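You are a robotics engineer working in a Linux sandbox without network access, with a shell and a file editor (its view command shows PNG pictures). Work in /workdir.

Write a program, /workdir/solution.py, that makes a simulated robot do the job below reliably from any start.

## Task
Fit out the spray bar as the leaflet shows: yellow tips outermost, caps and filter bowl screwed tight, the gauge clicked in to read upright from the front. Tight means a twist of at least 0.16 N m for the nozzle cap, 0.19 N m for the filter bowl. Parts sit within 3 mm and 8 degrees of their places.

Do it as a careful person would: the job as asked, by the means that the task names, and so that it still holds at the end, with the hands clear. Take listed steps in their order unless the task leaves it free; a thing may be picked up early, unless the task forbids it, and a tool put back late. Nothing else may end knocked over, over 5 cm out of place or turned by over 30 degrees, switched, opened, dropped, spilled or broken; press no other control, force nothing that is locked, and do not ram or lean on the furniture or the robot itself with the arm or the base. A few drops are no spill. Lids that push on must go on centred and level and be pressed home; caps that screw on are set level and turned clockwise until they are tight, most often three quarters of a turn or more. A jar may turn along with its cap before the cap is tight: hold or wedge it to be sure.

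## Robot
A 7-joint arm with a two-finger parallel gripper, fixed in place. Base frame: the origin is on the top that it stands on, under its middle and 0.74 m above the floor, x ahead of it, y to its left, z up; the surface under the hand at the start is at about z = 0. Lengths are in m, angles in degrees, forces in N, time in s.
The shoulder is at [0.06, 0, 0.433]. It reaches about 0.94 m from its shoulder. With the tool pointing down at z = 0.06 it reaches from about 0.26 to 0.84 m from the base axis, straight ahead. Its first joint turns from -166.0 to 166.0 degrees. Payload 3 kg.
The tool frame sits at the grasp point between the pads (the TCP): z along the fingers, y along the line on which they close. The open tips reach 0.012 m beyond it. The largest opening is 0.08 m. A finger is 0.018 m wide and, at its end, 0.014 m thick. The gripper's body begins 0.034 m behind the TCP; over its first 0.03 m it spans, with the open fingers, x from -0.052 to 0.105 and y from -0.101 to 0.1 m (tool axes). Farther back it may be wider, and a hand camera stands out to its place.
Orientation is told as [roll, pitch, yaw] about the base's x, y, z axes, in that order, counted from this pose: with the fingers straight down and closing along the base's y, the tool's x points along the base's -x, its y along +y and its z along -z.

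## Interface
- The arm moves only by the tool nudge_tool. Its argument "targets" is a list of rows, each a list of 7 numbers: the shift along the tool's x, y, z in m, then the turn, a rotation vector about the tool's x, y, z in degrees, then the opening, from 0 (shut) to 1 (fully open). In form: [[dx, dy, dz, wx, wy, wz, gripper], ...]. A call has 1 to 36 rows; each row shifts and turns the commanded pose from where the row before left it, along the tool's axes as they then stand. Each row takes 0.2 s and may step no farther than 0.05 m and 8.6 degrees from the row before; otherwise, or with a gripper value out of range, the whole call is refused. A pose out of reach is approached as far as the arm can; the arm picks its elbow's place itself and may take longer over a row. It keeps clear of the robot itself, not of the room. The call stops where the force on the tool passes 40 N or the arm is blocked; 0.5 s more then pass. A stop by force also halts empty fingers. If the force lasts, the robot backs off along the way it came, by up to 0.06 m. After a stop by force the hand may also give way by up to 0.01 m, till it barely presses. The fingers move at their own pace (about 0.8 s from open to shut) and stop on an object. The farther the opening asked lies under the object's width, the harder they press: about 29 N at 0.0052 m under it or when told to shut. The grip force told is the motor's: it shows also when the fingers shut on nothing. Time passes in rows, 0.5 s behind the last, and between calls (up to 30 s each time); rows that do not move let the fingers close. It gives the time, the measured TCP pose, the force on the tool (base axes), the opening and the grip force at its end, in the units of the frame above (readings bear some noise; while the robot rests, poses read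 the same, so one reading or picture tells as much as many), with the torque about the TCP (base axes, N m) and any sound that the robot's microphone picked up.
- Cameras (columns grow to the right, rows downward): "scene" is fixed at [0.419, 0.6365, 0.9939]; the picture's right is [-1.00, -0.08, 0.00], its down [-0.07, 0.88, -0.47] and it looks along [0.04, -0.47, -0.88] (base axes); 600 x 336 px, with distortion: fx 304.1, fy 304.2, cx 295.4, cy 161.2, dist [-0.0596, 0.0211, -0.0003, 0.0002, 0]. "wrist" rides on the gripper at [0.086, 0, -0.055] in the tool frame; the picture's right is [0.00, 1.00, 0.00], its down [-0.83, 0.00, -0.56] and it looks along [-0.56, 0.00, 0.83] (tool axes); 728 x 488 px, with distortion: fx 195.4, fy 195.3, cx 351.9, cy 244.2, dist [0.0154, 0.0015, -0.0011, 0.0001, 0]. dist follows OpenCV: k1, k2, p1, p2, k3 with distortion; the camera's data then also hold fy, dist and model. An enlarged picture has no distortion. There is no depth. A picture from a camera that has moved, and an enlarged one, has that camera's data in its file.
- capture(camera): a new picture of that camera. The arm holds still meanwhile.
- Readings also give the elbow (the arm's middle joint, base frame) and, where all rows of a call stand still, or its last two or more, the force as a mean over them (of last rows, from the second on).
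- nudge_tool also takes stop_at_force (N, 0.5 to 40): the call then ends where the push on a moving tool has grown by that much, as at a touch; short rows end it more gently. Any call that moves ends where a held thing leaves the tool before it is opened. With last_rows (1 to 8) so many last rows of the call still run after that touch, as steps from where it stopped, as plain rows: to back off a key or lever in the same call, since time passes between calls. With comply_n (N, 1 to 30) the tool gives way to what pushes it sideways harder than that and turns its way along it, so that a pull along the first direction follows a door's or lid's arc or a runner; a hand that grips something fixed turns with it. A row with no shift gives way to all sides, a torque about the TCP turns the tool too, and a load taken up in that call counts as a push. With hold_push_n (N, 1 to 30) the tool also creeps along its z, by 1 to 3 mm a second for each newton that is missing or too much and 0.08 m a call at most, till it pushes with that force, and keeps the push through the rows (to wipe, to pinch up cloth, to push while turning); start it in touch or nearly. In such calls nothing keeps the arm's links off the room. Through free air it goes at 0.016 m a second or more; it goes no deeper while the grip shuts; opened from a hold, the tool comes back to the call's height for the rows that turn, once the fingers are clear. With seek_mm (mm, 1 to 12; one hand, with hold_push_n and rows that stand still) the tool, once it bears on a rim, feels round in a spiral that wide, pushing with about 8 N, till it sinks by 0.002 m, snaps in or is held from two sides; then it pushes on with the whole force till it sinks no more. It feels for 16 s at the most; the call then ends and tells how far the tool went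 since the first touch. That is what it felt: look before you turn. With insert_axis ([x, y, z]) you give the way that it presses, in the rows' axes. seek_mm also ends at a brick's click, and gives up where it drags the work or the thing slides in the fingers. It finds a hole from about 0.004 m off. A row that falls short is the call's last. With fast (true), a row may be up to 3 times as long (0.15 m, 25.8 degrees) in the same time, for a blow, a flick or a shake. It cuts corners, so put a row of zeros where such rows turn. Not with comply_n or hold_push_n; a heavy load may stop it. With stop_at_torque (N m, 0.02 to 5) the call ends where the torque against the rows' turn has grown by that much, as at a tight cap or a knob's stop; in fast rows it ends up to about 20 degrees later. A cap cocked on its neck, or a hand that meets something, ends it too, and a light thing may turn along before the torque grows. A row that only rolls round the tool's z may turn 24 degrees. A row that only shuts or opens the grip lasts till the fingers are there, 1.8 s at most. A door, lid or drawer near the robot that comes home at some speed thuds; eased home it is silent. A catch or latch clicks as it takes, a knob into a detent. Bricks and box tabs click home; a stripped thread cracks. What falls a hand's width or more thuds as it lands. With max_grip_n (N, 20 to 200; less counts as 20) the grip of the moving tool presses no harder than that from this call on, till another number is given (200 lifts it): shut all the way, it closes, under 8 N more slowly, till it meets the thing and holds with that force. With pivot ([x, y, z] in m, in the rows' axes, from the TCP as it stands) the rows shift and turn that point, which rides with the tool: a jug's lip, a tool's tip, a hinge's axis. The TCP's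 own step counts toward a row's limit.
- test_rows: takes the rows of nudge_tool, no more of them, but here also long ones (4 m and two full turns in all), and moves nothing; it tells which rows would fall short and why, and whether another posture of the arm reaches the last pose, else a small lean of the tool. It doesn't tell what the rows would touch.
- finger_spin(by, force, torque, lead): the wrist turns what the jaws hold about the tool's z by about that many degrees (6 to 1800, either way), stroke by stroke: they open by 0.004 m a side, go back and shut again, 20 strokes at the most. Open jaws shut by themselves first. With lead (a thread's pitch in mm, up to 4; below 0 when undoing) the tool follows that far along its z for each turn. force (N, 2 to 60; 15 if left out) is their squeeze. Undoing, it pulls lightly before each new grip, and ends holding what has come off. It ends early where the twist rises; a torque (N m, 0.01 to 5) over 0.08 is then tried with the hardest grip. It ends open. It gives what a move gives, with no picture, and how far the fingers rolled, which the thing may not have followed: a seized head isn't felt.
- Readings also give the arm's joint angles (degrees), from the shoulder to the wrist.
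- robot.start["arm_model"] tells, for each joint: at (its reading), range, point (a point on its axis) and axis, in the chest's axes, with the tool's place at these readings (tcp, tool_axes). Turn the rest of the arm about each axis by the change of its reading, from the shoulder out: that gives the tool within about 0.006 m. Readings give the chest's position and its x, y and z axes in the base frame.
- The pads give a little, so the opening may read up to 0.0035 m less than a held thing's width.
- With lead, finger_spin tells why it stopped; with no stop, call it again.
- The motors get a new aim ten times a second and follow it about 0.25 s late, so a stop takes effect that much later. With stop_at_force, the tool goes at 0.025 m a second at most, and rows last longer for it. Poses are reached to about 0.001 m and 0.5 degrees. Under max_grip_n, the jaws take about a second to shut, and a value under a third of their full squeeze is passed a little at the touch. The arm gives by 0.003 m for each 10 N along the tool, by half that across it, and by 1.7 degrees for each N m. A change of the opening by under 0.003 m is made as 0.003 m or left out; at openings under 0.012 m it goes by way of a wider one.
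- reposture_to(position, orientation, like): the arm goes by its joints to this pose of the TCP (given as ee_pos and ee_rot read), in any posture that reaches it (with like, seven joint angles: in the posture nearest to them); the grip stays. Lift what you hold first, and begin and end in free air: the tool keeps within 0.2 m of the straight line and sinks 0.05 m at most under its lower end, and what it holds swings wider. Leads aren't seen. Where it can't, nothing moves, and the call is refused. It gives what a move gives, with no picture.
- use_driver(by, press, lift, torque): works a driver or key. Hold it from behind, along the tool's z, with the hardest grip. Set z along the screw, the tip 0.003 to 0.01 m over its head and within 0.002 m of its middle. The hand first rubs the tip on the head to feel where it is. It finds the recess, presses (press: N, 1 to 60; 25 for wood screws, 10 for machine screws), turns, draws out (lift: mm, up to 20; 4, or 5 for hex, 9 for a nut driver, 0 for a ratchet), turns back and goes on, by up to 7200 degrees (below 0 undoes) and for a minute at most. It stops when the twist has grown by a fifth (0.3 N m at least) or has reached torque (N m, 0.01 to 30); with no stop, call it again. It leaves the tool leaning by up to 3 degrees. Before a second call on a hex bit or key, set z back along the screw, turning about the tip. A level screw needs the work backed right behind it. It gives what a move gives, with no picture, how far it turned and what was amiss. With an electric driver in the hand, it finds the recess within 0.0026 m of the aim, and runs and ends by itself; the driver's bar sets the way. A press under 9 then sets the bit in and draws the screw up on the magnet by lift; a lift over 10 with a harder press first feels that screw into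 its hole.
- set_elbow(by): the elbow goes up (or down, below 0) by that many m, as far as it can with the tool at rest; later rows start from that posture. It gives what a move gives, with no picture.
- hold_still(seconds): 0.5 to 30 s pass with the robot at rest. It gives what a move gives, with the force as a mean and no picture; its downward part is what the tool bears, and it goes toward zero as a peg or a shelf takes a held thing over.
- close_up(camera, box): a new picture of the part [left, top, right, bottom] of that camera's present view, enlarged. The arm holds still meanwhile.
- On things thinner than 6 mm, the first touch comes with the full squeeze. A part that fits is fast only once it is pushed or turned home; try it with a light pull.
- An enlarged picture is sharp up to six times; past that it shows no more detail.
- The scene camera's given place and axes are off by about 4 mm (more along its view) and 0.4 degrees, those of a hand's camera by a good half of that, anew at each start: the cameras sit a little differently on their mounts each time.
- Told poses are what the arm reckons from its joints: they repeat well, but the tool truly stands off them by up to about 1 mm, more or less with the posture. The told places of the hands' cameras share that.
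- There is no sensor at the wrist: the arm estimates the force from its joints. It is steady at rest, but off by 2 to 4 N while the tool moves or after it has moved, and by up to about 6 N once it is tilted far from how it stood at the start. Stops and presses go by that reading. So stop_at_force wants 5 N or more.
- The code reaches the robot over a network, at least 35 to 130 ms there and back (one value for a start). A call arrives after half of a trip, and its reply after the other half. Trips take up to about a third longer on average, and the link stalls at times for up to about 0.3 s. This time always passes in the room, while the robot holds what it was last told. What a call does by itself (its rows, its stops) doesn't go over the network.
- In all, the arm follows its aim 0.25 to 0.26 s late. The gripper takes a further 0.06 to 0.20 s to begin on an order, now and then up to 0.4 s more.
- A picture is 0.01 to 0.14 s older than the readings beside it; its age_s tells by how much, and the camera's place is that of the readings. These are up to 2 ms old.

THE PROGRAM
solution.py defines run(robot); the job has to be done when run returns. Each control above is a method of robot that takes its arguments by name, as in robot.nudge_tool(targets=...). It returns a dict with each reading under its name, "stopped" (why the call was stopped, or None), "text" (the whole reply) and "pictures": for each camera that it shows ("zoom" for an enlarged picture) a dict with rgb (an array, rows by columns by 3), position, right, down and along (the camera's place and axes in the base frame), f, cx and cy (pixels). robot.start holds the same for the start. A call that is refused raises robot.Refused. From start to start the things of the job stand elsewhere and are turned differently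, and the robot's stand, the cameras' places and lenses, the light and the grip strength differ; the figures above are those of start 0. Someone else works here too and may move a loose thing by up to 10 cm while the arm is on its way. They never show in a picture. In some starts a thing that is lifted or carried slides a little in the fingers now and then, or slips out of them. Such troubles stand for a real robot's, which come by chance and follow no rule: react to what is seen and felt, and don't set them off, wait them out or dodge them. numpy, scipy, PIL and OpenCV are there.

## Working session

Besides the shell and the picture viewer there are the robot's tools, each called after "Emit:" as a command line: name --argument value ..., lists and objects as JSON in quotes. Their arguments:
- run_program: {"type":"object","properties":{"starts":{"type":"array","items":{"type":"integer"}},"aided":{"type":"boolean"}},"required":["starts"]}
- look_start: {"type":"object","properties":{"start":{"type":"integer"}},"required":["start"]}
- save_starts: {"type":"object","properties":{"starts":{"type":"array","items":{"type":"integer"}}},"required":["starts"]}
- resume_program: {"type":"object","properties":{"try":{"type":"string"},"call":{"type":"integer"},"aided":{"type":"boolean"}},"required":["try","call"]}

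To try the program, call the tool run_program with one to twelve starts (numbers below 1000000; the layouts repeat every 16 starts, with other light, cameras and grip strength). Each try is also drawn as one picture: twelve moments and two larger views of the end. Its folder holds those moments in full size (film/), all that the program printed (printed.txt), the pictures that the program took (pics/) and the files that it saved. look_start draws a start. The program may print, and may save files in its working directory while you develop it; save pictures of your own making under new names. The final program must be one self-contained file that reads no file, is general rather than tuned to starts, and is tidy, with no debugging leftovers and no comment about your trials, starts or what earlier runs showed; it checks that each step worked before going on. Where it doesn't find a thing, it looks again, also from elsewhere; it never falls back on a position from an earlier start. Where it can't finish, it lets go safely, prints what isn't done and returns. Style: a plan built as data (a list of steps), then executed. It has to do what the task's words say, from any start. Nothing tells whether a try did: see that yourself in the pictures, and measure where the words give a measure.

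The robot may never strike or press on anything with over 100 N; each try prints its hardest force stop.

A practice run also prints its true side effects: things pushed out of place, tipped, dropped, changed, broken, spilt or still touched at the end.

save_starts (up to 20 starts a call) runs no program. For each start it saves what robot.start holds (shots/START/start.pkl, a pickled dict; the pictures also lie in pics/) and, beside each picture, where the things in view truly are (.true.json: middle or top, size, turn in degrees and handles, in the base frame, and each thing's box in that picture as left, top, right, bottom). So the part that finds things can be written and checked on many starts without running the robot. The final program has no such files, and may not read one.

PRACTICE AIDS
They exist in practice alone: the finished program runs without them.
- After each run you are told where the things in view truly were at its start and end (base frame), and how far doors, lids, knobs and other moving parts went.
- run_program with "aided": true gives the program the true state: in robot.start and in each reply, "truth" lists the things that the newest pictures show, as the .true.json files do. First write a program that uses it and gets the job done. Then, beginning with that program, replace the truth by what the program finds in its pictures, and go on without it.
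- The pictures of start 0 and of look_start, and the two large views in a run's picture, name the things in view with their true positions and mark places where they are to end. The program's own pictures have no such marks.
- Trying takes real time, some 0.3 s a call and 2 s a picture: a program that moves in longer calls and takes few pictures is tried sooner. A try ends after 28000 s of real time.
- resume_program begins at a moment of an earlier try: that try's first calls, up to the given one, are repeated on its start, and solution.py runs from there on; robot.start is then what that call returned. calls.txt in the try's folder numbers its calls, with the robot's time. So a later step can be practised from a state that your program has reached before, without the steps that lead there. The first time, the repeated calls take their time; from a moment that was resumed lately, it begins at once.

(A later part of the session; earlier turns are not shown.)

```bash
cd /workdir; ls; cat build.sh; cat tr.sh; ./tr.sh runs/049_* | cut -c1-260 | head -120
```

```text
__pycache__
build.sh
cal0.npy
cal_0.npy
cal_16.npy
cal_32.npy
cal_48.npy
capdir.py
caprows.pkl
dev_common.py
dev_wrap.py
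e1.py
e2.py
e3.py
e4.py
ed.py
ex1.py
ex2.py
ex3.py
ex4.py
ex5.py
ex6.py
ex7.py
ex8.py
exbase.py
exlib.py
fitshape.py
fs2.py
lg.sh
lib.py
m1.py
m2.py
m3.py
m4.py
m5.py
m6.py
meas.py
mk.sh
off.py
onsock.py
pics
rg.sh
runs
sh.sh
sheet.py
shots
solution.py
src
src_bak1
src_bak2
src_bak3
src_bak4
src_bak5
src_bak6
src_bak7
src_bak8
src_bak9
st.py
start0
t1.py
t10.py
t11.py
t12.py
t13.py
t14.py
t15.py
t16.py
t17.py
t18.py
t19.py
t2.py
t20.py
t21.py
t22.py
t23.py
t24.py
t25.py
t26.py
t27.py
t28.py
t29.py
t3.py
t30.py
t31.py
t32.py
t33.py
t34.py
t35.py
t36.py
t37.py
t38.py
t39.py
t4.py
t40.py
t41.py
t42.py
t43.py
t44.py
t45.py
t46.py
t47.py
t48.py
t49.py
t5.py
t50.py
t51.py
t6.py
t7.py
t8.py
t9.py
tools.py
tr.sh
v
vw.py
x_drop.py
x_end.py
x_four.py
x_gauge.py
x_last.py
x_leaf.py
x_probe.py
x_rest.py
x_seal.py
x_seek.py
x_survey.py
x_tip.py
#!/bin/sh
# build.sh            -> dev build (logs);  build.sh extra.py -> dev build with an extra file;  build.sh final -> clean build
cd /workdir
if [ "$1" = final ]; then cat src/*.py > solution.py; else cat src/*.py dev_common.py dev_wrap.py "$@" > solution.py; fi
python -m py_compile solution.py
#!/bin/sh
# tr.sh runs/X... : troubles per run, per step
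python3 - "$@" <<'P'
import sys,re
for r in sys.argv[1:]:
    out=[];n='';step=None;cur={}
    def flush():
        if cur and list(cur)!=['sd']: out.append(f"  {step}: "+'; '.join(f"{v[0]} {k}"+(f" x{v[1]}" if v[1]>1 else '') for k,v in cur.items()))
        cur.clear()
    for l in open(r+'/log.txt'):
        m=re.match(r'(\d+) ',l); n=m.group(1) if m else n; k=None
        m=re.search(r'> fit \((.*)\)',l)
        if m: flush(); step=m.group(1)
        if '!! TROUBLE' in l:
            k=re.sub(r'\bthe |\(.*','',l.split('TROUBLE in ')[1].strip())[:48]
            if k.endswith(' dropped'): k=None
            elif k.startswith('DROPTEST'): k='TEST '+k.split()[1]
        elif '> set_down' in l: k='sd'
        elif re.search('> (press_home|lift_off)',l): k=l.split()[2]
        elif 'left the tool' in l and re.match(r'\d+ ',l): k='DROP '+l.split()[1][:5]
        if k: cur.setdefault(k,[n,0])[1]+=1
    flush(); print('==',r[5:],(open(r+'/printed.txt').read().strip().split('\n') or [''])[-1][:100]); print('\n'.join(out)) if out else 0
P
== 049_start117 
  strainer port 1: 114 TEST carry; 137 ENDGRIP strainer 20; 138 sd
  yellow tip port 1: 233 TEST lift; 257 ENDGRIP yellow tip 21; 258 sd
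  cap port 1: 326 TEST lift
  strainer port 3: 395 TEST carry
  filter element neck: 456 TEST carry; 478 ENDGRIP filter element 56; 479 sd
== 049_start123 FAILED filter element neck the hand met something on its way to the filter element
  strainer port 1: 114 TEST carry; 121 press_home; 127 put strainer is not in its place; 147 ENDGRIP strainer 42; 148 sd
  yellow tip port 1: 245 TEST carry; 269 ENDGRIP yellow tip 21; 270 sd
  cap port 1: 336 TEST carry; 363 take fingers missed cap; 509 search no cap was found x8; 1517 FAILED cap no cap was found
  strainer port 3: 1533 take hand met something on its way to strainer x8; 1591 take strainer is no longer where it was x3; 1724 take arm fell short of strainer x2; 1823 take way to strainer is not free; 1879 FAILED strainer hand met something on its way to
  filter element neck: 1889 take hand met something on its way to filter ele x8; 2024 FAILED filter element hand met something on its 
== 049_start124 FAILED filter element neck the hand met something on its way to the filter element
  strainer port 1: 106 TEST carry; 128 ENDGRIP strainer 42; 129 sd
  yellow tip port 1: 226 TEST carry
  cap port 1: 292 TEST carry; 318 take fingers missed cap; 468 search no cap was found x8; 1447 FAILED cap no cap was found
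  strainer port 3: 1462 take hand met something on its way to strainer x8; 1638 FAILED strainer hand met something on its way to
  filter element neck: 1654 take hand met something on its way to filter ele x8; 1830 FAILED filter element hand met something on its 
== 049_start126 
  strainer port 1: 112 TEST lift
  yellow tip port 1: 204 take yellow tip is no longer where it was; 233 TEST lift; 257 ENDGRIP yellow tip 21; 258 sd
  cap port 1: 326 TEST lift; 351 ENDGRIP cap 27; 352 sd x2
  strainer port 3: 455 TEST carry; 462 press_home; 467 put strainer is not in its place; 492 sd x2; 517 ENDGRIP strainer 42
  filter element neck: 581 TEST lift; 604 ENDGRIP filter element 59; 605 sd
  filter bowl neck: 663 ENDGRIP filter bowl 46; 664 sd x2
```

```bash
cd /workdir; cat src/e_plan.py; diff -r src src_bak9
```

```text
# ---------------------------------------------------------------- planning

HEADINGS, LEANS = np.arange(0, 360, 10), np.arange(-90, 71, 10)
TRAVEL_LAYER = Box(BASE, (-2, -2, -1), (2, 2, 0.048))


def hand_points(gap, pitch):
    """Points on the hand's body and on its fingers, in the tool frame."""
    return (np.vstack([box.skin(pitch) for box in HAND_BODY]),
            np.vstack([box.skin(pitch / 2) for box in finger_boxes(gap)]))


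def room(origins, axes, points, obstacles, floor=0.):
    """For each pose of the tool: how far the points that ride with it stay from the obstacles, if over the floor."""
    nearest, span = np.full(len(origins), 0.05), np.linalg.norm(points, axis=1).max()
    placed = points @ axes.transpose(0, 2, 1) + origins[:, None]
    for obstacle in obstacles:
        near = (obstacle.distance(origins) < span + nearest) & (nearest > floor)
        if near.any():
            nearest[near] = np.minimum(nearest[near], obstacle.distance(placed[near]).min(1))
    return nearest


def pad_reach(direction):
    """How far a pad reaches from its middle along a direction of the tool frame."""
    return np.abs(direction[..., ::2]) @ PAD_HALF[::2]


def grasp_frame(kind, pose, axes, floor=0.):
    """The tool's frame for holding a part with given tool axes, with the pads clear of the floor.
    A flat part on the floor is taken near the lowest corner of the pads."""
    upside_down = pose.axis[2] < -0.9
    middle = pose.at(kind.waist[0] + 0.004 if upside_down else max(kind.grip, kind.lowest + pad_reach(pose.axis @ axes)))
    corner = axes[:, ::2] @ (-np.sign(axes[2, ::2].round(1)) * PAD_HALF[::2])
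    middle[2] = max(middle[2], floor + 0.0012 - corner[2])
    if pose.at(kind.waist.mean())[2] < floor + 0.005:
        middle[:2] -= 0.7 * corner[:2]
    return Frame(middle - axes @ PAD_MIDDLE, axes)


def bite(thing, origins, axes):
    """For each pose of the tool: how far inside both pads the part's waist comes to lie."""
    kind, pose = thing.kind, thing.pose
    aside = unit(axes[:, :, 1] - (axes[:, :, 1] @ pose.axis)[:, None] * pose.axis) * kind.width / 2
    line = pose.at(np.linspace(*kind.waist, 12)[:, None])
    depths = [PAD_HALF - np.abs((line + (side * aside - origins)[:, None]) @ axes - PAD_MIDDLE) for side in (-1, 1)]
    return np.min(depths, -1).max(-1).min(0)


def opening_for(kind, askew=False):
    return 2 * kind.shape.radius + 0.011 + 0.006 * askew


def between_pads(held):
    """The pose, in the tool frame, into which the closing fingers bring a part."""
    return Pose(held.foot * (1, 0, 1), unit(held.axis * (1, 0, 1)))


def upright_lean(held):
    """The tool's lean at which a held part stands upright."""
    return np.degrees(np.arctan2(-held.axis[0], -held.axis[2]))


def upright_axes(held, heading):
    """Tool axes near a heading with which a held part stands upright."""
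    axes = tool_axes(heading, upright_lean(held))
    return turn(np.degrees(np.cross(axes @ held.axis, UP))) @ axes


def shortest_path(postures, is_free):
    """The indices that lead from the first posture to the second on free straight lines, or None."""
    steps = np.abs(postures[:, None] - postures) * (1, 1.5, 1, 1.5, 0.5, 0.5, 0.2)
    lengths, checked = np.linalg.norm(steps, axis=2) + 15, set()
    for _ in range(400):
        total, before = dijkstra(lengths, indices=1, return_predecessors=True)
        if np.isinf(total[0]):
            break
        path = [0]
        while path[-1] != 1:
            path.append(before[path[-1]])
        for a, b in set(zip(path, path[1:])) - checked:
            line = np.linspace(postures[a], postures[b], int(np.abs(postures[a] - postures[b]).max() / 2) + 3)
            if not (is_free(line[::6]).all() and is_free(line).all()):
                lengths[a, b] = lengths[b, a] = np.inf
                break
            checked.add((a, b))
        else:
            return path
    return None


@dataclass
class Way:
    """How the hand gets to a goal: it hovers in a posture, goes straight to a point over the goal, then down.
    An askew grip only serves to carry a part to a better place."""
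    goal: Frame
    lift: np.ndarray
    hover: np.ndarray
    posture: np.ndarray
    opening: float
    cost: float
    index: int
    askew: bool = False

    @property
    def heading(self):
        return bearing(self.goal.axes[:, 1]) - 90


class Planner:
    def __init__(self, arm, bench):
        self.arm, self.bench, self.model = arm, bench, arm.model
        self.chance = np.random.default_rng(0)

    def clearances(self, origins, axes, lifts, hovers, gap, obstacles, load=None):
        """The least room that the hand, and its load above the goal, have along each way."""
        body, fingers = hand_points(gap, 0.014)
        least = np.full(len(origins), 0.05)
        for shift, loaded in ((0 * lifts, False), (lifts, False), *((lifts + (hovers - lifts) * k / 4, True) for k in range(1, 5))):
            free = least > 0
            if free.any():
                at, turned = (origins + shift)[free], axes[free]
                riders = np.vstack([fingers, load]) if loaded and load is not None else fingers
                least[free] = np.minimum(least[free], np.minimum(room(at, turned, body, [self.bench.top] + obstacles),
                                                                 room(at, turned, riders, obstacles)))
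        return least

    def posture_costs(self, postures):
        margin = np.minimum(postures - self.model.low, self.model.high - postures)
        stretched = np.maximum(62 - postures[:, 3], 0)
        return (np.maximum(14 - margin, 0) ** 2).sum(1) / 100 + (stretched / 14) ** 2 + np.abs(postures[:, [2, 4]]).sum(1) / 200

    def solve(self, origins, axes, postures, obstacles):
        """Postures near the given ones for poses of the tool, and their costs: infinite where they won't do."""
        postures, reached = self.model.inverse(origins, axes, postures)
        links = self.model.link_clearance(postures, [self.bench.top] + obstacles)
        costs = self.posture_costs(postures) + np.maximum(1 - links / 0.03, 0)
        return postures, np.where(reached & (links > 0.003) & (postures[:, 3] > 28), costs, np.inf)

    def postures(self, origins, axes, obstacles, floor=0.):
        """The postures for those poses of the tool that leave room for the hand: the pose's index, posture and cost."""
        indices = np.flatnonzero(room(origins, axes, hand_points(0, 0.06)[0], [self.bench.top] + obstacles, floor) > floor)
        if not len(indices):
            return indices, np.zeros((0, 7)), np.zeros(0)
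        seeds = self.model.seeds(origins[indices], axes[indices])
        indices = np.repeat(indices, seeds.shape[1])
        postures, costs = self.solve(origins[indices], axes[indices], seeds.reshape(-1, 7), obstacles)
        return tuple(array[np.isfinite(costs)] for array in (indices, postures, costs))

    def ways(self, goals, lift, rise, gap, obstacles, load=None, peek=0.):
        """The free ways to the goals, best first. The hand hovers by rise over a goal and by peek beyond it,
        or back along the fingers, and comes down the last stretch by lift."""
        origins, axes = np.array([goal.origin for goal in goals]), np.array([goal.axes for goal in goals])
        indices, postures, costs = self.postures(origins, axes, obstacles)
        options = []
        for index in np.unique(indices):
            _, across, along = axes[index].T
            if abs(across[2]) < 0.1:
                options.append((index, UP * rise + np.cross(across, UP) * peek))
            if 0.4 < -along[2] < 0.99 and not peek:
                options.append((index, UP * lift + along * (rise - lift) / along[2]))
        if not options:
            return []
        chosen, hovers = map(np.array, zip(*options))
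        spare = self.clearances(origins[chosen], axes[chosen], UP * lift + 0 * hovers, hovers, gap, obstacles, load)
        option, row = np.nonzero((chosen[:, None] == indices) & (spare[:, None] > 0.0015))
        if not len(row):
            return []
        indices, hovers, spare = chosen[option], hovers[option], spare[option]
        postures, hover_costs = self.solve(origins[indices] + hovers, axes[indices], postures[row], obstacles)
        aside = np.abs((bearing(axes[indices, :, 1]) - bearing(origins[indices] - self.model.shoulder) + 90) % 360 - 180)
        costs = np.maximum(costs[row], hover_costs) + 3 * np.maximum(1 - spare / 0.012, 0) ** 2 + aside / 500 + np.hypot(*hovers[:, :2].T)
        found = {}
        for k in np.argsort(costs)[:np.isfinite(costs).sum()]:
            found.setdefault(indices[k], Way(goals[indices[k]], UP * lift, hovers[k], postures[k], gap, costs[k], indices[k]))
        return list(found.values())

    def approaches(self, thing, goals, obstacles, gap, askew=False):
        """The ways to the goals, from where the fingers hover well over a loose part."""
        rise = max(0.084, thing.solid.skin(1)[:, 2].max() + 0.035) - np.median([goal.origin[2] for goal in goals])
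        rise = max(rise, 0.072 - min(thing.pose.foot[2], 0.015))
        lift = {GAUGE: 0.024, SEAL: 0.01}.get(thing.kind, 0. if askew else 0.004)
        return [replace(way, askew=askew) for way in self.ways(goals, lift, rise, gap, obstacles)]

    def grasps(self, thing):
        """The ways to take hold of a loose part with the pads square to it."""
        kind, pose = thing.kind, thing.pose
        if pose.is_lying:
            turns = lattice(bearing(pose.axis) + np.array([0, 180]), np.arange(-60, 41, 4))
        else:
            turns = lattice(HEADINGS, np.arange(-60, 41, 10))
        goals = [grasp_frame(kind, pose, tool_axes(*angles), thing.floor) for angles in turns]
        rims = kind.shape.rims(pose)
        goals = [goal for goal in goals if clearance(goal.inner(rims), HAND_BODY).min() > 0.003]
        return self.approaches(thing, goals, self.bench.obstacles(pose, thing.floor), opening_for(kind))

    def end_grips(self, thing):
        """The ways to take a lying part by its two ends, for when it has rolled against something."""
        pose, length, goals = thing.pose, thing.kind.shape.height, []
        if abs(pose.axis[2]) > 0.25 or thing.kind in (SEAL, GAUGE):
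            return []
        headings = bearing(pose.axis) + lattice([-90, 90], np.arange(-21, 22, 7)).sum(1)
        for heading, lean, aside in lattice(headings, np.arange(-60, 41, 5), [0, -0.005, 0.005]):
            axes, middle = tool_axes(heading, lean), pose.at(length / 2) + level(heading) * aside
            middle[2] = max(middle[2], thing.floor + 0.0015 + pad_reach(axes[2]))
            goals.append(Frame(middle - axes @ PAD_MIDDLE, axes))
        return self.approaches(thing, goals, [thing.solid, *self.bench.obstacles(pose, thing.floor)], length + 0.014, askew=True)

    def pinches(self, thing):
        """The ways to get a part out of a tight corner, with the hand askew to it. Heading, lean, roll and
        the part's place on the pads are varied round those that leave the most room and hold it best."""
        thing.settle()
        kind, pose, ways = thing.kind, thing.pose, []
        obstacles, gap = self.bench.obstacles(pose), opening_for(kind, askew=True)
        trials = lattice(np.arange(0, 360, 8), np.arange(-66, 41, 6), np.arange(-32, 33, 8), [0], [0], [0])
        for spread in (1, 0.8, 0.6, 0.45, 0.3, 0.2, 0.15, 0):
            axes = turn(trials[:, :1] * UP) @ turn(trials[:, 1:2] * (0, -1, 0)) @ TOOL_DOWN @ turn(trials[:, 2:3] * (1, 0, 0))
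            origins = pose.at(kind.waist.mean()) - axes @ PAD_MIDDLE + trials[:, 3:]
            skews, bites = np.abs(axes[:, :, 1] @ pose.axis), bite(thing, origins, axes)
            rows = np.flatnonzero((skews < 0.6) & (bites > 0.003))
            indices, _, costs = self.postures(origins[rows], axes[rows], obstacles, -0.02)
            strain = np.full(len(trials), np.inf)
            np.minimum.at(strain, rows[indices], costs)
            rows = np.flatnonzero(np.isfinite(strain))
            if not len(rows):
                return []
            points = np.vstack(hand_points(gap, 0.005 + 0.012 * spread))
            spare = np.minimum(room(origins[rows], axes[rows], points, [self.bench.top, thing.solid, *obstacles], -0.02), 0.008)
            aside = np.abs(((pose.at(kind.waist.mean()) - origins[rows]) * axes[rows, :, 1]).sum(1))
            flaws = (0.004 * skews[rows] + 0.2 * aside - np.minimum(2 * spare, 0.005 + 0.2 * spare)
                     - 0.8 * np.minimum(bites[rows], 0.007)) / MM + 0.3 * strain[rows]
            best = np.argsort(flaws)[:40]
            rows, flaws, spare = rows[best], flaws[best], spare[best]
            if spread < 0.5:
                found = self.approaches(thing, list(map(Frame, origins[rows], axes[rows])), obstacles, gap, askew=True)
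                ways += [replace(way, cost=way.cost + flaws[way.index]) for way in found if spare[way.index] > 0.001]
            changes = self.chance.normal(0, spread, (25, len(rows), 6)) * (4, 4, 4, 0.003, 0.003, 0.003)
            trials = np.vstack([trials[rows], *(trials[rows] + changes)])
        return ways

    def placings(self, kind, socket, goals, load=None, peek=0.):
        """The ways to bring a part to its socket with the tool at one of the goals."""
        way_in = kind.entry - kind.seat
        return self.ways(goals, way_in + 0.004, way_in + 0.016, opening_for(kind),
                         self.bench.obstacles(self.bench.socket(socket)), load, peek)

    def free_spots(self, kind, near):
        """Places on the bench where a part can stand and be taken from straight above, the handiest first."""
        spots = patch(np.arange(-0.3, 0.8, 0.02), np.arange(-0.7, 0.7, 0.02))
        reach = np.linalg.norm((spots - self.model.shoulder)[:, :2], axis=1)
        spots = spots[self.bench.holds(spots[:, :2], 0.08) & (reach > 0.31) & (reach < 0.66)]
        obstacles = self.bench.obstacles()
        low = clearance(spots + UP * 0.01, obstacles) - kind.shape.radius
        high = clearance(spots + UP * 0.09, [*self.bench.leaflet, *self.bench.walls(), *ROBOT_BODY])
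        costs = np.linalg.norm(spots - near, axis=1) + 8 * np.maximum(0.08 - low, 0) + 4 * np.maximum(0.16 - high, 0)
        chosen = []
        for spot in spots[np.argsort(costs)][np.sort(costs) < 1.2]:
            if len(chosen) < 8 and all(np.linalg.norm(spot - other) > 0.06 for other in chosen):
                chosen.append(spot)
        return chosen

    def route(self, posture, load, refused):
        """Postures that lead from the arm's to the given one on free straight lines of the joints.
        They keep off the beginnings of the refused stretches."""
        points = np.vstack([*hand_points(self.arm.gap, 0.03), *([] if load is None else [load])])
        obstacles = self.bench.obstacles()

        def spare(postures):
            tcp, axes, _, _ = self.model.forward(postures)
            return tcp, np.minimum(room(tcp, axes, points, obstacles + [TRAVEL_LAYER]),
                                   self.model.link_clearance(postures, obstacles + [self.bench.top]))

        ends = np.array([self.arm.posture, posture])
        end_points, end_room = spare(ends)

        def is_free(postures):
            tcp, free = spare(postures)
            needed = (end_room - 0.003 + 0.15 * np.linalg.norm(tcp[:, None] - end_points, axis=2)).min(1)
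            for start, end in refused:
                barrier = start + unit(end - start) * min(10, np.linalg.norm(end - start) / 2)
                free[np.linalg.norm(postures - barrier, axis=1) < 0.9 * np.linalg.norm(barrier - start)] = -1
            return free > np.minimum(needed, 0.02)

        for scatter in (0, 25, 70):
            nodes = self.waypoints(ends, scatter)
            nodes = np.vstack([ends, nodes[is_free(nodes)]])
            path = shortest_path(nodes, is_free)
            if path:
                return nodes[path[1:]]
        raise Trouble('the arm has no free route')

    def waypoints(self, ends, scatter):
        """Postures above two given ones and between them, and a number that are scattered round each."""
        tcp, axes, _, _ = self.model.forward(ends)
        raised = [self.model.inverse(tcp + UP * rise, axes, ends) for rise in (0.025, 0.06, 0.12, 0.2)]
        high = self.model.seeds(tcp, axes)[:, 0] * (1, 0, 0, 0, 0, 0, 1) + (0, -12, 0, 132, 0, 56, 0)
        blends = [np.linspace(*(ends + (high - ends) * share), 4) for share in (0.06, 0.12, 0.2, 0.35, 0.6, 1)]
        blends += [ends + (high - ends) * (0, share, 0, share, 0, 0, 0) for share in (0.5, 1)]
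        blends += list(ends + (high - ends) * self.chance.random((scatter, 2, 7)) + self.chance.normal(0, 15, (scatter, 2, 7)))
        nodes = np.vstack([postures[reached] for postures, reached in raised] + blends)
        return np.clip(nodes, self.model.low + 3, self.model.high - 3)
diff -r src/e_plan.py src_bak9/e_plan.py
96,97c96
<     """How the hand gets to a goal: it hovers in a posture, goes straight to a point over the goal, then down.
<     An askew grip only serves to carry a part to a better place."""
---
>     """How the hand gets to a goal: it hovers in a posture, goes straight to a point over the goal, then down."""
102d100
<     opening: float
177c175
<             found.setdefault(indices[k], Way(goals[indices[k]], UP * lift, hovers[k], postures[k], gap, costs[k], indices[k]))
---
>             found.setdefault(indices[k], Way(goals[indices[k]], UP * lift, hovers[k], postures[k], costs[k], indices[k]))
180c178
<     def approaches(self, thing, goals, obstacles, gap, askew=False):
---
>     def approaches(self, thing, goals, obstacles, askew=False):
185c183
<         return [replace(way, askew=askew) for way in self.ways(goals, lift, rise, gap, obstacles)]
---
>         return self.ways(goals, lift, rise, opening_for(thing.kind, askew), obstacles)
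197,209c195
<         return self.approaches(thing, goals, self.bench.obstacles(pose, thing.floor), opening_for(kind))
< 
<     def end_grips(self, thing):
<         """The ways to take a lying part by its two ends, for when it has rolled against something."""
<         pose, length, goals = thing.pose, thing.kind.shape.height, []
<         if abs(pose.axis[2]) > 0.25 or thing.kind in (SEAL, GAUGE):
<             return []
<         headings = bearing(pose.axis) + lattice([-90, 90], np.arange(-21, 22, 7)).sum(1)
<         for heading, lean, aside in lattice(headings, np.arange(-60, 41, 5), [0, -0.005, 0.005]):
<             axes, middle = tool_axes(heading, lean), pose.at(length / 2) + level(heading) * aside
<             middle[2] = max(middle[2], thing.floor + 0.0015 + pad_reach(axes[2]))
<             goals.append(Frame(middle - axes @ PAD_MIDDLE, axes))
<         return self.approaches(thing, goals, [thing.solid, *self.bench.obstacles(pose, thing.floor)], length + 0.014, askew=True)
---
>         return self.approaches(thing, goals, self.bench.obstacles(pose, thing.floor))
216c202
<         obstacles, gap = self.bench.obstacles(pose), opening_for(kind, askew=True)
---
>         obstacles = self.bench.obstacles(pose)
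229c215
<             points = np.vstack(hand_points(gap, 0.005 + 0.012 * spread))
---
>             points = np.vstack(hand_points(opening_for(kind, True), 0.005 + 0.012 * spread))
237,238c223,224
<                 found = self.approaches(thing, list(map(Frame, origins[rows], axes[rows])), obstacles, gap, askew=True)
<                 ways += [replace(way, cost=way.cost + flaws[way.index]) for way in found if spare[way.index] > 0.001]
---
>                 ways += [replace(way, askew=True, cost=way.cost + flaws[way.index]) for way in
>                          self.approaches(thing, list(map(Frame, origins[rows], axes[rows])), obstacles, True) if spare[way.index] > 0.001]
diff -r src/f_work.py src_bak9/f_work.py
23c23
<     """The part in the hand, with its pose in the tool frame and the opening that frees it."""
---
>     """The part in the hand, with its pose in the tool frame."""
26d25
<     opening: float
170,171c169
<         kind = self.load.kind
<         return not self.arm.lost_hold and self.arm.gap > min(kind.width, kind.shape.height) - 0.004
---
>         return not self.arm.lost_hold and self.arm.gap > self.load.kind.width - 0.004
218c216
<             ways = self.rescues(thing)
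---
>             ways = self.planner.pinches(thing)
223c221
<                 ways = self.planner.grasps(blocker) or self.rescues(blocker)
---
>                 ways = self.planner.grasps(blocker) or self.planner.pinches(blocker)
230,234d227
<     def rescues(self, thing):
<         """The ways to a part that the pads cannot take squarely."""
<         ways = self.planner.end_grips(thing)
<         return [way for way in ways if self.cost_of(way) < 4] or self.planner.pinches(thing) or ways
< 
241c234
<             freed = self.planner.grasps(thing) or self.rescues(thing)
---
>             freed = self.planner.grasps(thing) or self.planner.pinches(thing)
248c241
<         arm.set_opening(way.opening)
---
>         arm.set_opening(opening_for(kind, way.askew))
299d291
<         self.load = Load(kind, held if askew else between_pads(held), arm.opening, askew, tries=TRIES if thing.socket else 0)
301a294
>         self.load = Load(kind, held if askew else between_pads(held), askew, tries=TRIES if thing.socket else 0)
317c310
<                 ways = self.planner.ways(goals, 0.006, 0.072, load.opening, self.bench.obstacles(), load.points)
---
>                 ways = self.planner.ways(goals, 0.006, 0.072, opening_for(kind, load.askew), self.bench.obstacles(), load.points)
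344c337
<         self.arm.set_opening(self.load.opening)
---
>         self.arm.set_opening(opening_for(self.load.kind, self.load.askew))
597c590
<     except (Trouble, robot.Refused) as trouble:
---
>     except Trouble as trouble:
```

```bash
cd /workdir; cat src/f_work.py | head -360
```

```text
# ---------------------------------------------------------------- the work

PLAN = [
    (STRAINER, 'port 1'), (SEAL, 'port 1'), (YELLOW_TIP, 'port 1'), (CAP, 'port 1'),
    (STRAINER, 'port 2'), (STRAINER, 'port 3'), (STRAINER, 'port 4'),
    (SEAL, 'port 2'), (SEAL, 'port 3'), (SEAL, 'port 4'),
    (BLUE_TIP, 'port 2'), (BLUE_TIP, 'port 3'), (YELLOW_TIP, 'port 4'),
    (CAP, 'port 2'), (CAP, 'port 3'), (CAP, 'port 4'),
    (ELEMENT, 'neck'), (BOWL, 'neck'), (GAUGE, 'coupler'),
]
ARM_GIVE = 0.0003     # m for each N along the tool
FINGER_TIPS = 0.012   # m beyond the TCP
THREAD_LEAD = 3       # mm for each turn
THREAD_LENGTH = 1200  # degrees from set on to tight, about
TRIES = 3             # to put a part on with one grip
NEEDLE_AT_REST = 220  # its bearing in the bar's frame when the dial reads upright from the front


@dataclass
class Load:
    """The part in the hand, with its pose in the tool frame and the opening that frees it."""
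    kind: Kind
    held: Pose
    opening: float
    askew: bool = False
    needle: np.ndarray = None
    tries: int = 0

    @property
    def points(self):
        return Thing(self.kind, self.held).solid.skin(0.01)


class Fitter:
    def __init__(self, robot):
        self.arm = Arm(robot)
        self.bench = self.planner = self.load = None
        self.tried = []

    # ---- moving and looking

    def travel(self, goal, posture):
        """Goes to a pose along a free route, and plans anew when the arm refuses a stretch."""
        refused = []
        while len(refused) < 5:
            route = self.planner.route(posture, self.load.points if self.load else None, refused)
            for frame, via in zip([*self.arm.model.frames(route)[:-1], goal], route):
                if not self.arm.swing(frame, via):
                    refused.append((self.arm.posture, via))
                    break
                self.check_grip()
            else:
                return
        raise Trouble('the arm refuses to go there')

    @contextmanager
    def visit(self, way):
        """Goes to the top of a way, and back there afterwards from wherever on it the hand is."""
        self.travel(way.goal.shifted(way.hover), way.posture)
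        try:
            yield
        finally:
            self.withdraw(way)

    def withdraw(self, way):
        """Goes back up a way. A part that holds fast is let go."""
        arm = self.arm
        rise = way.goal.origin[2] + way.lift[2] - arm.aim.origin[2]
        if rise > 0:
            lifted = arm.aim.shifted(UP * rise)
            if self.load and arm.move(lifted, 0.005, stop_at_force=18):
                self.let_go()
            arm.reach(lifted, 0.008)
        share = (way.goal.origin[2] + way.hover[2] - arm.aim.origin[2]) / (way.hover[2] - way.lift[2])
        if share > 0.05:
            arm.reach(arm.aim.shifted((way.hover - way.lift) * share), 0.02)

    def lookout(self, azimuth, reach, height):
        """A frame of the tool that looks down on the bench, with its posture (None if out of reach)."""
        model = self.arm.model
        frame = Frame(model.shoulder * (1, 1, 0) + level(azimuth) * reach + UP * height, tool_axes(azimuth, -15))
        origins, axes = frame.origin[None], frame.axes[None]
        postures, reached = model.inverse(origins, axes, model.seeds(origins, axes)[:, 0])
        return frame, postures[0] if reached[0] else None

    def survey(self):
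        """Calibrates the camera on the fingers, finds the fixed things, then the sockets and the parts."""
        arm = self.arm
        arm.set_opening(0.08)
        views, fingers = [], []
        for azimuths in ((-60, 0, 60), (30, -30, -90, 90)):
            for azimuth in azimuths:
                arm.swing(*self.lookout(azimuth, 0.36, 0.36))
                fingers.append(arm.picture(arm.tool.origin, 0.085))
                views.append(arm.look())
            try:
                arm.calibrate(fingers, views)
                self.bench = Bench(views)
                break
            except Trouble as trouble:
                last = trouble
        else:
            raise last
        self.planner = Planner(arm, self.bench)
        sightings = []
        for along in sorted((-0.15, 0.17, 0.5), key=lambda u: -bearing(self.bench.bar.outer([u, 0, 0]))):
            self.look_at(self.bench.bar.outer([along, 0, 0]))
            sightings += self.sight_sockets()
        self.bench.align_bar(sightings)

    def sight_sockets(self):
        """The places of the nearby sockets."""
        whole, sightings = View(self.arm.lens, self.arm.tool @ self.arm.mount, self.arm.blockers(self.arm.tool)), []
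        for name, (_, _, _, (shape, height)) in SOCKETS.items():
            pose = self.bench.socket(name, height)
            if whole.shows(pose.foot[None], 0.008)[0] and angle_between(whole.camera.origin - pose.foot, UP) < 36:
                view = self.arm.look(pose.foot, 0.05)
                pose, quality = shape.fit(shape.search(pose, view, 0.012)[0], view, (0.003, 0.003, 0.001))
                if quality > 0.7:
                    sightings.append((name, pose.foot))
        return sightings

    def look_at(self, point, height=0.3):
        """Goes to where the camera overlooks a point and notes the parts that it sees."""
        offset = (point - self.arm.model.shoulder) * (1, 1, 0)
        body, fingers = hand_points(0.08, 0.03)
        for back in (0., 0.08, 0.16, 0.24):
            frame, posture = self.lookout(np.clip(bearing(offset), -105, 105), np.clip(np.linalg.norm(offset) - back, 0.36, 0.66 - back), height)
            if posture is not None and clearance(frame.outer(np.vstack([body, fingers])), self.bench.obstacles()).min() > 0.025:
                self.travel(frame, posture)
                self.arm.set_opening(0.08)
                self.bench.notice(self.arm.look(), self.arm.look)
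                return

    def search(self, kind):
        """Looks all over the bench, from near to far, until a part of that kind turns up; last at those that were doubted."""
        bench, top = self.bench, self.bench.top
        points = top.frame.outer(patch(*(np.linspace(0.13 - half, half - 0.13, int(half / 0.11)) for half in top.high[:2])))
        points += self.planner.chance.normal(0, 0.025, points.shape) * (1, 1, 0)
        for point in sorted(points, key=lambda point: np.linalg.norm(point - self.arm.tool.origin)):
            if bench.at_hand(kind):
                return
            with suppress(Trouble):
                self.look_at(point, 0.24)
        while bench.doubted and not bench.at_hand(kind):
            self.look_at(bench.doubted.pop().pose.foot, 0.2)
        if not bench.at_hand(kind):
            raise Trouble(f'no {kind.name} was found')

    def look_closely(self, shape, pose, span):
        """An enlarged view of something that should lie within a span of that pose."""
        middle, size = pose.at(shape.height / 2), max(shape.height, 2 * shape.radius)
        view = self.arm.look(middle, size + 0.02 + 2 * span)
        view.blockers += self.bench.screens(view.camera.origin, middle, 0.7 * size + span, pose)
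        return view

    def measure(self, shape, pose, span, *doubts):
        return shape.locate(pose, self.look_closely(shape, pose, span), span, *doubts)

    def cost_of(self, way):
        """A way's cost, raised for each time that the like of it was tried in this step."""
        return way.cost + 3 * sum(np.linalg.norm(frame.origin - way.goal.origin) < 0.015
                                  and angle_between(frame.axes[:, 0], way.goal.axes[:, 0]) < 25 for frame in self.tried)

    # ---- the part in the hand

    def is_holding(self):
        kind = self.load.kind
        return not self.arm.lost_hold and self.arm.gap > min(kind.width, kind.shape.height) - 0.004

    def check_grip(self):
        if self.load and not self.is_holding():
            raise Trouble(f'the {self.load.kind.name} slipped out of the fingers')

    def measure_load(self):
        """Finds out how the part sits in the fingers now."""
        load, shape = self.load, self.load.kind.held
        if load.askew:
            return self.check_grip()
        view = self.arm.look(load.held.outer(self.arm.tool).at(shape.height / 2), max(shape.height, 2 * shape.radius) + 0.035)
        self.check_grip()
        pose = shape.follow(load.held.outer(view.tool), view, load.kind.play)
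        if shape.likeness(pose, view) < 0.35:
            load.askew = True
            raise Trouble(f'the {load.kind.name} was not seen in the fingers')
        load.held = between_pads(shape.righted(pose, view).inner(view.tool))
        if load.kind is GAUGE and shape.legibility(pose, view) > (0.4 if load.needle is None else 0.6):
            load.needle = shape.needle(pose, view) @ view.tool.axes

    # ---- taking a part

    def choose(self, kind, socket):
        """The best part of a kind and the way to take it."""
        seat = self.bench.socket(socket, kind.seat)
        turns = lattice(HEADINGS, [0] if kind.torque else LEANS)
        onward = np.full(len(turns), np.inf)
        for way in self.planner.placings(kind, socket, [grasp_frame(kind, seat, tool_axes(*angles)) for angles in turns]):
            onward[way.index] = way.cost
        things = sorted(self.bench.at_hand(kind), key=lambda thing: np.linalg.norm(thing.pose.foot - seat.foot))
        things = [thing for thing in things if thing.socket] or things
        best = np.inf, None, None
        for thing in things:
            for way in self.planner.grasps(thing):
                lean = upright_lean(thing.pose.inner(way.goal))
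                fitting = np.abs(turns[:, 1] - lean) < (2 if kind.torque else 5.5)
                if kind is GAUGE:
                    fitting &= (np.abs((turns[:, 0] - way.heading + 180) % 360 - 180) < 6) & (lean < 5)
                direct = onward[fitting].min(initial=np.inf) + (lean / 30) ** 2
                by_bench = 5 + (max(lean - 22 - kind.slack, -50 - kind.slack - lean, 0) / 6) + (lean / 60) ** 2
                best = min(best, (self.cost_of(way) + min(direct, by_bench), thing, way), key=lambda option: option[0])
            if best[0] < 1.5:
                break
        if best[1]:
            return best[1:]
        for thing in things:
            ways = self.rescues(thing)
            if ways:
                return thing, min(ways, key=self.cost_of)
        for thing in things:
            for blocker in self.blockers(thing):
                ways = self.planner.grasps(blocker) or self.rescues(blocker)
                if ways:
                    return blocker, min(ways, key=self.cost_of)
        self.bench.loose.remove(things[0])
        self.bench.doubted.append(things[0])
        raise Trouble(f'the hand has no way to the {kind.name}')

    def rescues(self, thing):
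        """The ways to a part that the pads cannot take squarely."""
        ways = self.planner.end_grips(thing)
        return [way for way in ways if self.cost_of(way) < 4] or self.planner.pinches(thing) or ways

    def blockers(self, thing):
        """The loose parts nearby without which the hand would have a way to a part."""
        loose = self.bench.loose
        gaps = {other: np.linalg.norm(other.pose.foot - thing.pose.foot) for other in loose if other is not thing}
        for other in sorted((other for other in gaps if gaps[other] < 0.14), key=gaps.get):
            loose.remove(other)
            freed = self.planner.grasps(thing) or self.rescues(thing)
            loose.append(other)
            if freed:
                yield other

    def take(self, thing, way):
        arm, kind = self.arm, thing.kind
        arm.set_opening(way.opening)
        self.tried.append(way.goal)
        with self.visit(way):
            self.bench.notice(arm.look(), arm.look, thing)
            goal = self.aim_at(thing, way.goal, way.askew, again=False)
            if self.planner.clearances(*(np.array([value]) for value in (goal.origin, goal.axes, way.lift, way.hover)),
                                       arm.opening, self.bench.obstacles(thing.pose, thing.floor))[0] < 0.0003:
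                self.tried.pop()
                raise Trouble(f'the way to the {kind.name} is not free')
            arm.reach(goal.shifted(way.hover))
            if arm.move(goal.shifted(way.lift), 0.01, stop_at_force=10) or arm.move(goal, 0.004, stop_at_force=10):
                raise Trouble(f'the hand met something on its way to the {kind.name}')
            if np.linalg.norm(goal.origin - arm.tool.origin) > 0.004:
                raise Trouble(f'the arm fell short of the {kind.name}')
            goal = self.aim_at(thing, goal, way.askew, again=True)
            if np.linalg.norm(goal.origin - arm.tool.origin) > 0.0012 and not way.askew:
                arm.move(goal, 0.004, stop_at_force=10)
            self.bench.loose.remove(thing)
            self.bench.handled.add(kind)
            self.close_on(thing, way.askew)
            if kind.torque and thing.socket:
                self.unscrew()
        if not self.load:
            self.bench.loose.append(thing)
            raise Trouble(f'the {kind.name} did not come with the hand')
        self.measure_load()

    def aim_at(self, thing, goal, askew, again):
        """Looks at a part, unless it is hidden from here, and corrects the frame to grip it in."""
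        kind, shape, before, span = thing.kind, thing.shape, thing.pose, 0.003 if again else 0.008
        view = self.look_closely(shape, before, span)
        if view.shows(thing.solid.skin(0.005)).mean() < 0.4:
            return goal
        pose, likeness = shape.locate(before, view, span, (0, 0, 0) if abs(before.axis[2]) > 0.999 else (2, 2, 4))
        if likeness < (0.25 if again else 0.5):
            self.bench.loose.remove(thing)
            raise Trouble(f'the {kind.name} is no longer where it was')
        if again and likeness < 0.6:
            return goal
        if askew:
            sight, shift = unit(before.foot - view.camera.origin), pose.at(kind.grip) - before.at(kind.grip)
            shift = (shift - sight * (shift @ sight)) * (1, 1, 0)
            thing.pose = Pose(before.foot + shift, before.axis)
            return goal.shifted(shift)
        thing.pose = shape.righted(pose, view)
        swivel = (bearing(thing.pose.axis) - bearing(goal.axes[:, 1])) % 180 - 90 if before.is_lying else 0
        return grasp_frame(kind, thing.pose, turn(UP * swivel) @ goal.axes, thing.floor)

    def close_on(self, thing, askew):
        arm, kind = self.arm, thing.kind
        held = thing.pose.inner(arm.tool)
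        self.load = Load(kind, held if askew else between_pads(held), arm.opening, askew, tries=TRIES if thing.socket else 0)
        arm.set_opening(kind.squeeze)
        arm.lost_hold = False
        if not self.is_holding() or (arm.gap > 2 * kind.shape.radius + 0.002 and not askew):
            self.let_go()
            raise Trouble(f'the fingers missed the {kind.name}')

    # ---- putting it down on the bench

    def set_down(self):
        """Stands the part on a free spot, or lays it there if the hand cannot lean that far.
        Failing that, or if it is held askew, it goes down as it came up."""
        arm, load, kind = self.arm, self.load, self.load.kind
        lean = upright_lean(load.held)
        leans = [lean - np.sign(lean) * tilt for tilt in (0, kind.slack / 2, kind.slack, 90, 80, 100, 110)]
        for axes in [*(tool_axes(0, lean) for lean in leans if -62 < lean < 40 and not load.askew), arm.tool.axes]:
            for spot in self.planner.free_spots(kind, arm.tool.origin):
                goals = [self.resting_frame(turn(UP * heading) @ axes, spot) for heading in HEADINGS]
                ways = self.planner.ways(goals, 0.006, 0.072, load.opening, self.bench.obstacles(), load.points)
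                if ways and ways[0].cost < 4:
                    return self.lower(min(ways, key=lambda way: way.cost + abs(self.misturn(way.goal.axes)) / 45), spot)
        raise Trouble(f'there is no room to put the {kind.name} down')

    def resting_frame(self, axes, spot):
        """The tool's frame with which the part in it just touches the bench at a spot."""
        shape, pose = self.load.kind.shape, self.load.held.outer(Frame(np.zeros(3), axes))
        lowest_pad = (axes @ PAD_MIDDLE)[2] - pad_reach(axes[2])
        return Frame(spot - np.r_[pose.at(shape.height / 2)[:2], min(shape.lowest_point(pose), lowest_pad - 0.001)], axes)

    def lower(self, way, spot):
        arm, bench, kind = self.arm, self.bench, self.load.kind
        with self.visit(way):
            with suppress(Trouble):
                self.measure_load()
            self.check_grip()
            goal = self.resting_frame(way.goal.axes, spot)
            if not arm.move(goal.shifted(way.lift), 0.01, stop_at_force=10):
                arm.move(goal.shifted(UP * -0.001), 0.002, stop_at_force=6)
            pose = self.load.held.outer(arm.tool)
            self.let_go()
        rests = kind.resting_poses(pose.at(kind.mark), kind.mark)
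        bench.loose.append(Thing(kind, max(rests, key=lambda rest: rest.axis @ pose.axis)))
        bench.notice(arm.look(), arm.look)

    def let_go(self):
        self.arm.set_opening(self.load.opening)
        self.load = None

    # ---- putting it on the bar

    def way_to_socket(self, socket):
        """The way to the socket for the part as it is held, or None."""
        load, kind = self.load, self.load.kind
        if load.askew or load.tries >= TRIES or (kind.torque and abs(upright_lean(load.held)) > 3) or (kind is GAUGE and load.needle is None):
            return None
        seat = self.bench.socket(socket, kind.seat)
        goals = [self.seating_frame(heading, seat) for heading in (HEADINGS[:1] if kind is GAUGE else HEADINGS)]
        ways = self.planner.placings(kind, socket, goals, load.points, self.peek(goals[0], socket)) \
            or self.planner.placings(kind, socket, goals, load.points)
        return min(ways, key=self.cost_of, default=None)

    def peek(self, goal, socket):
```

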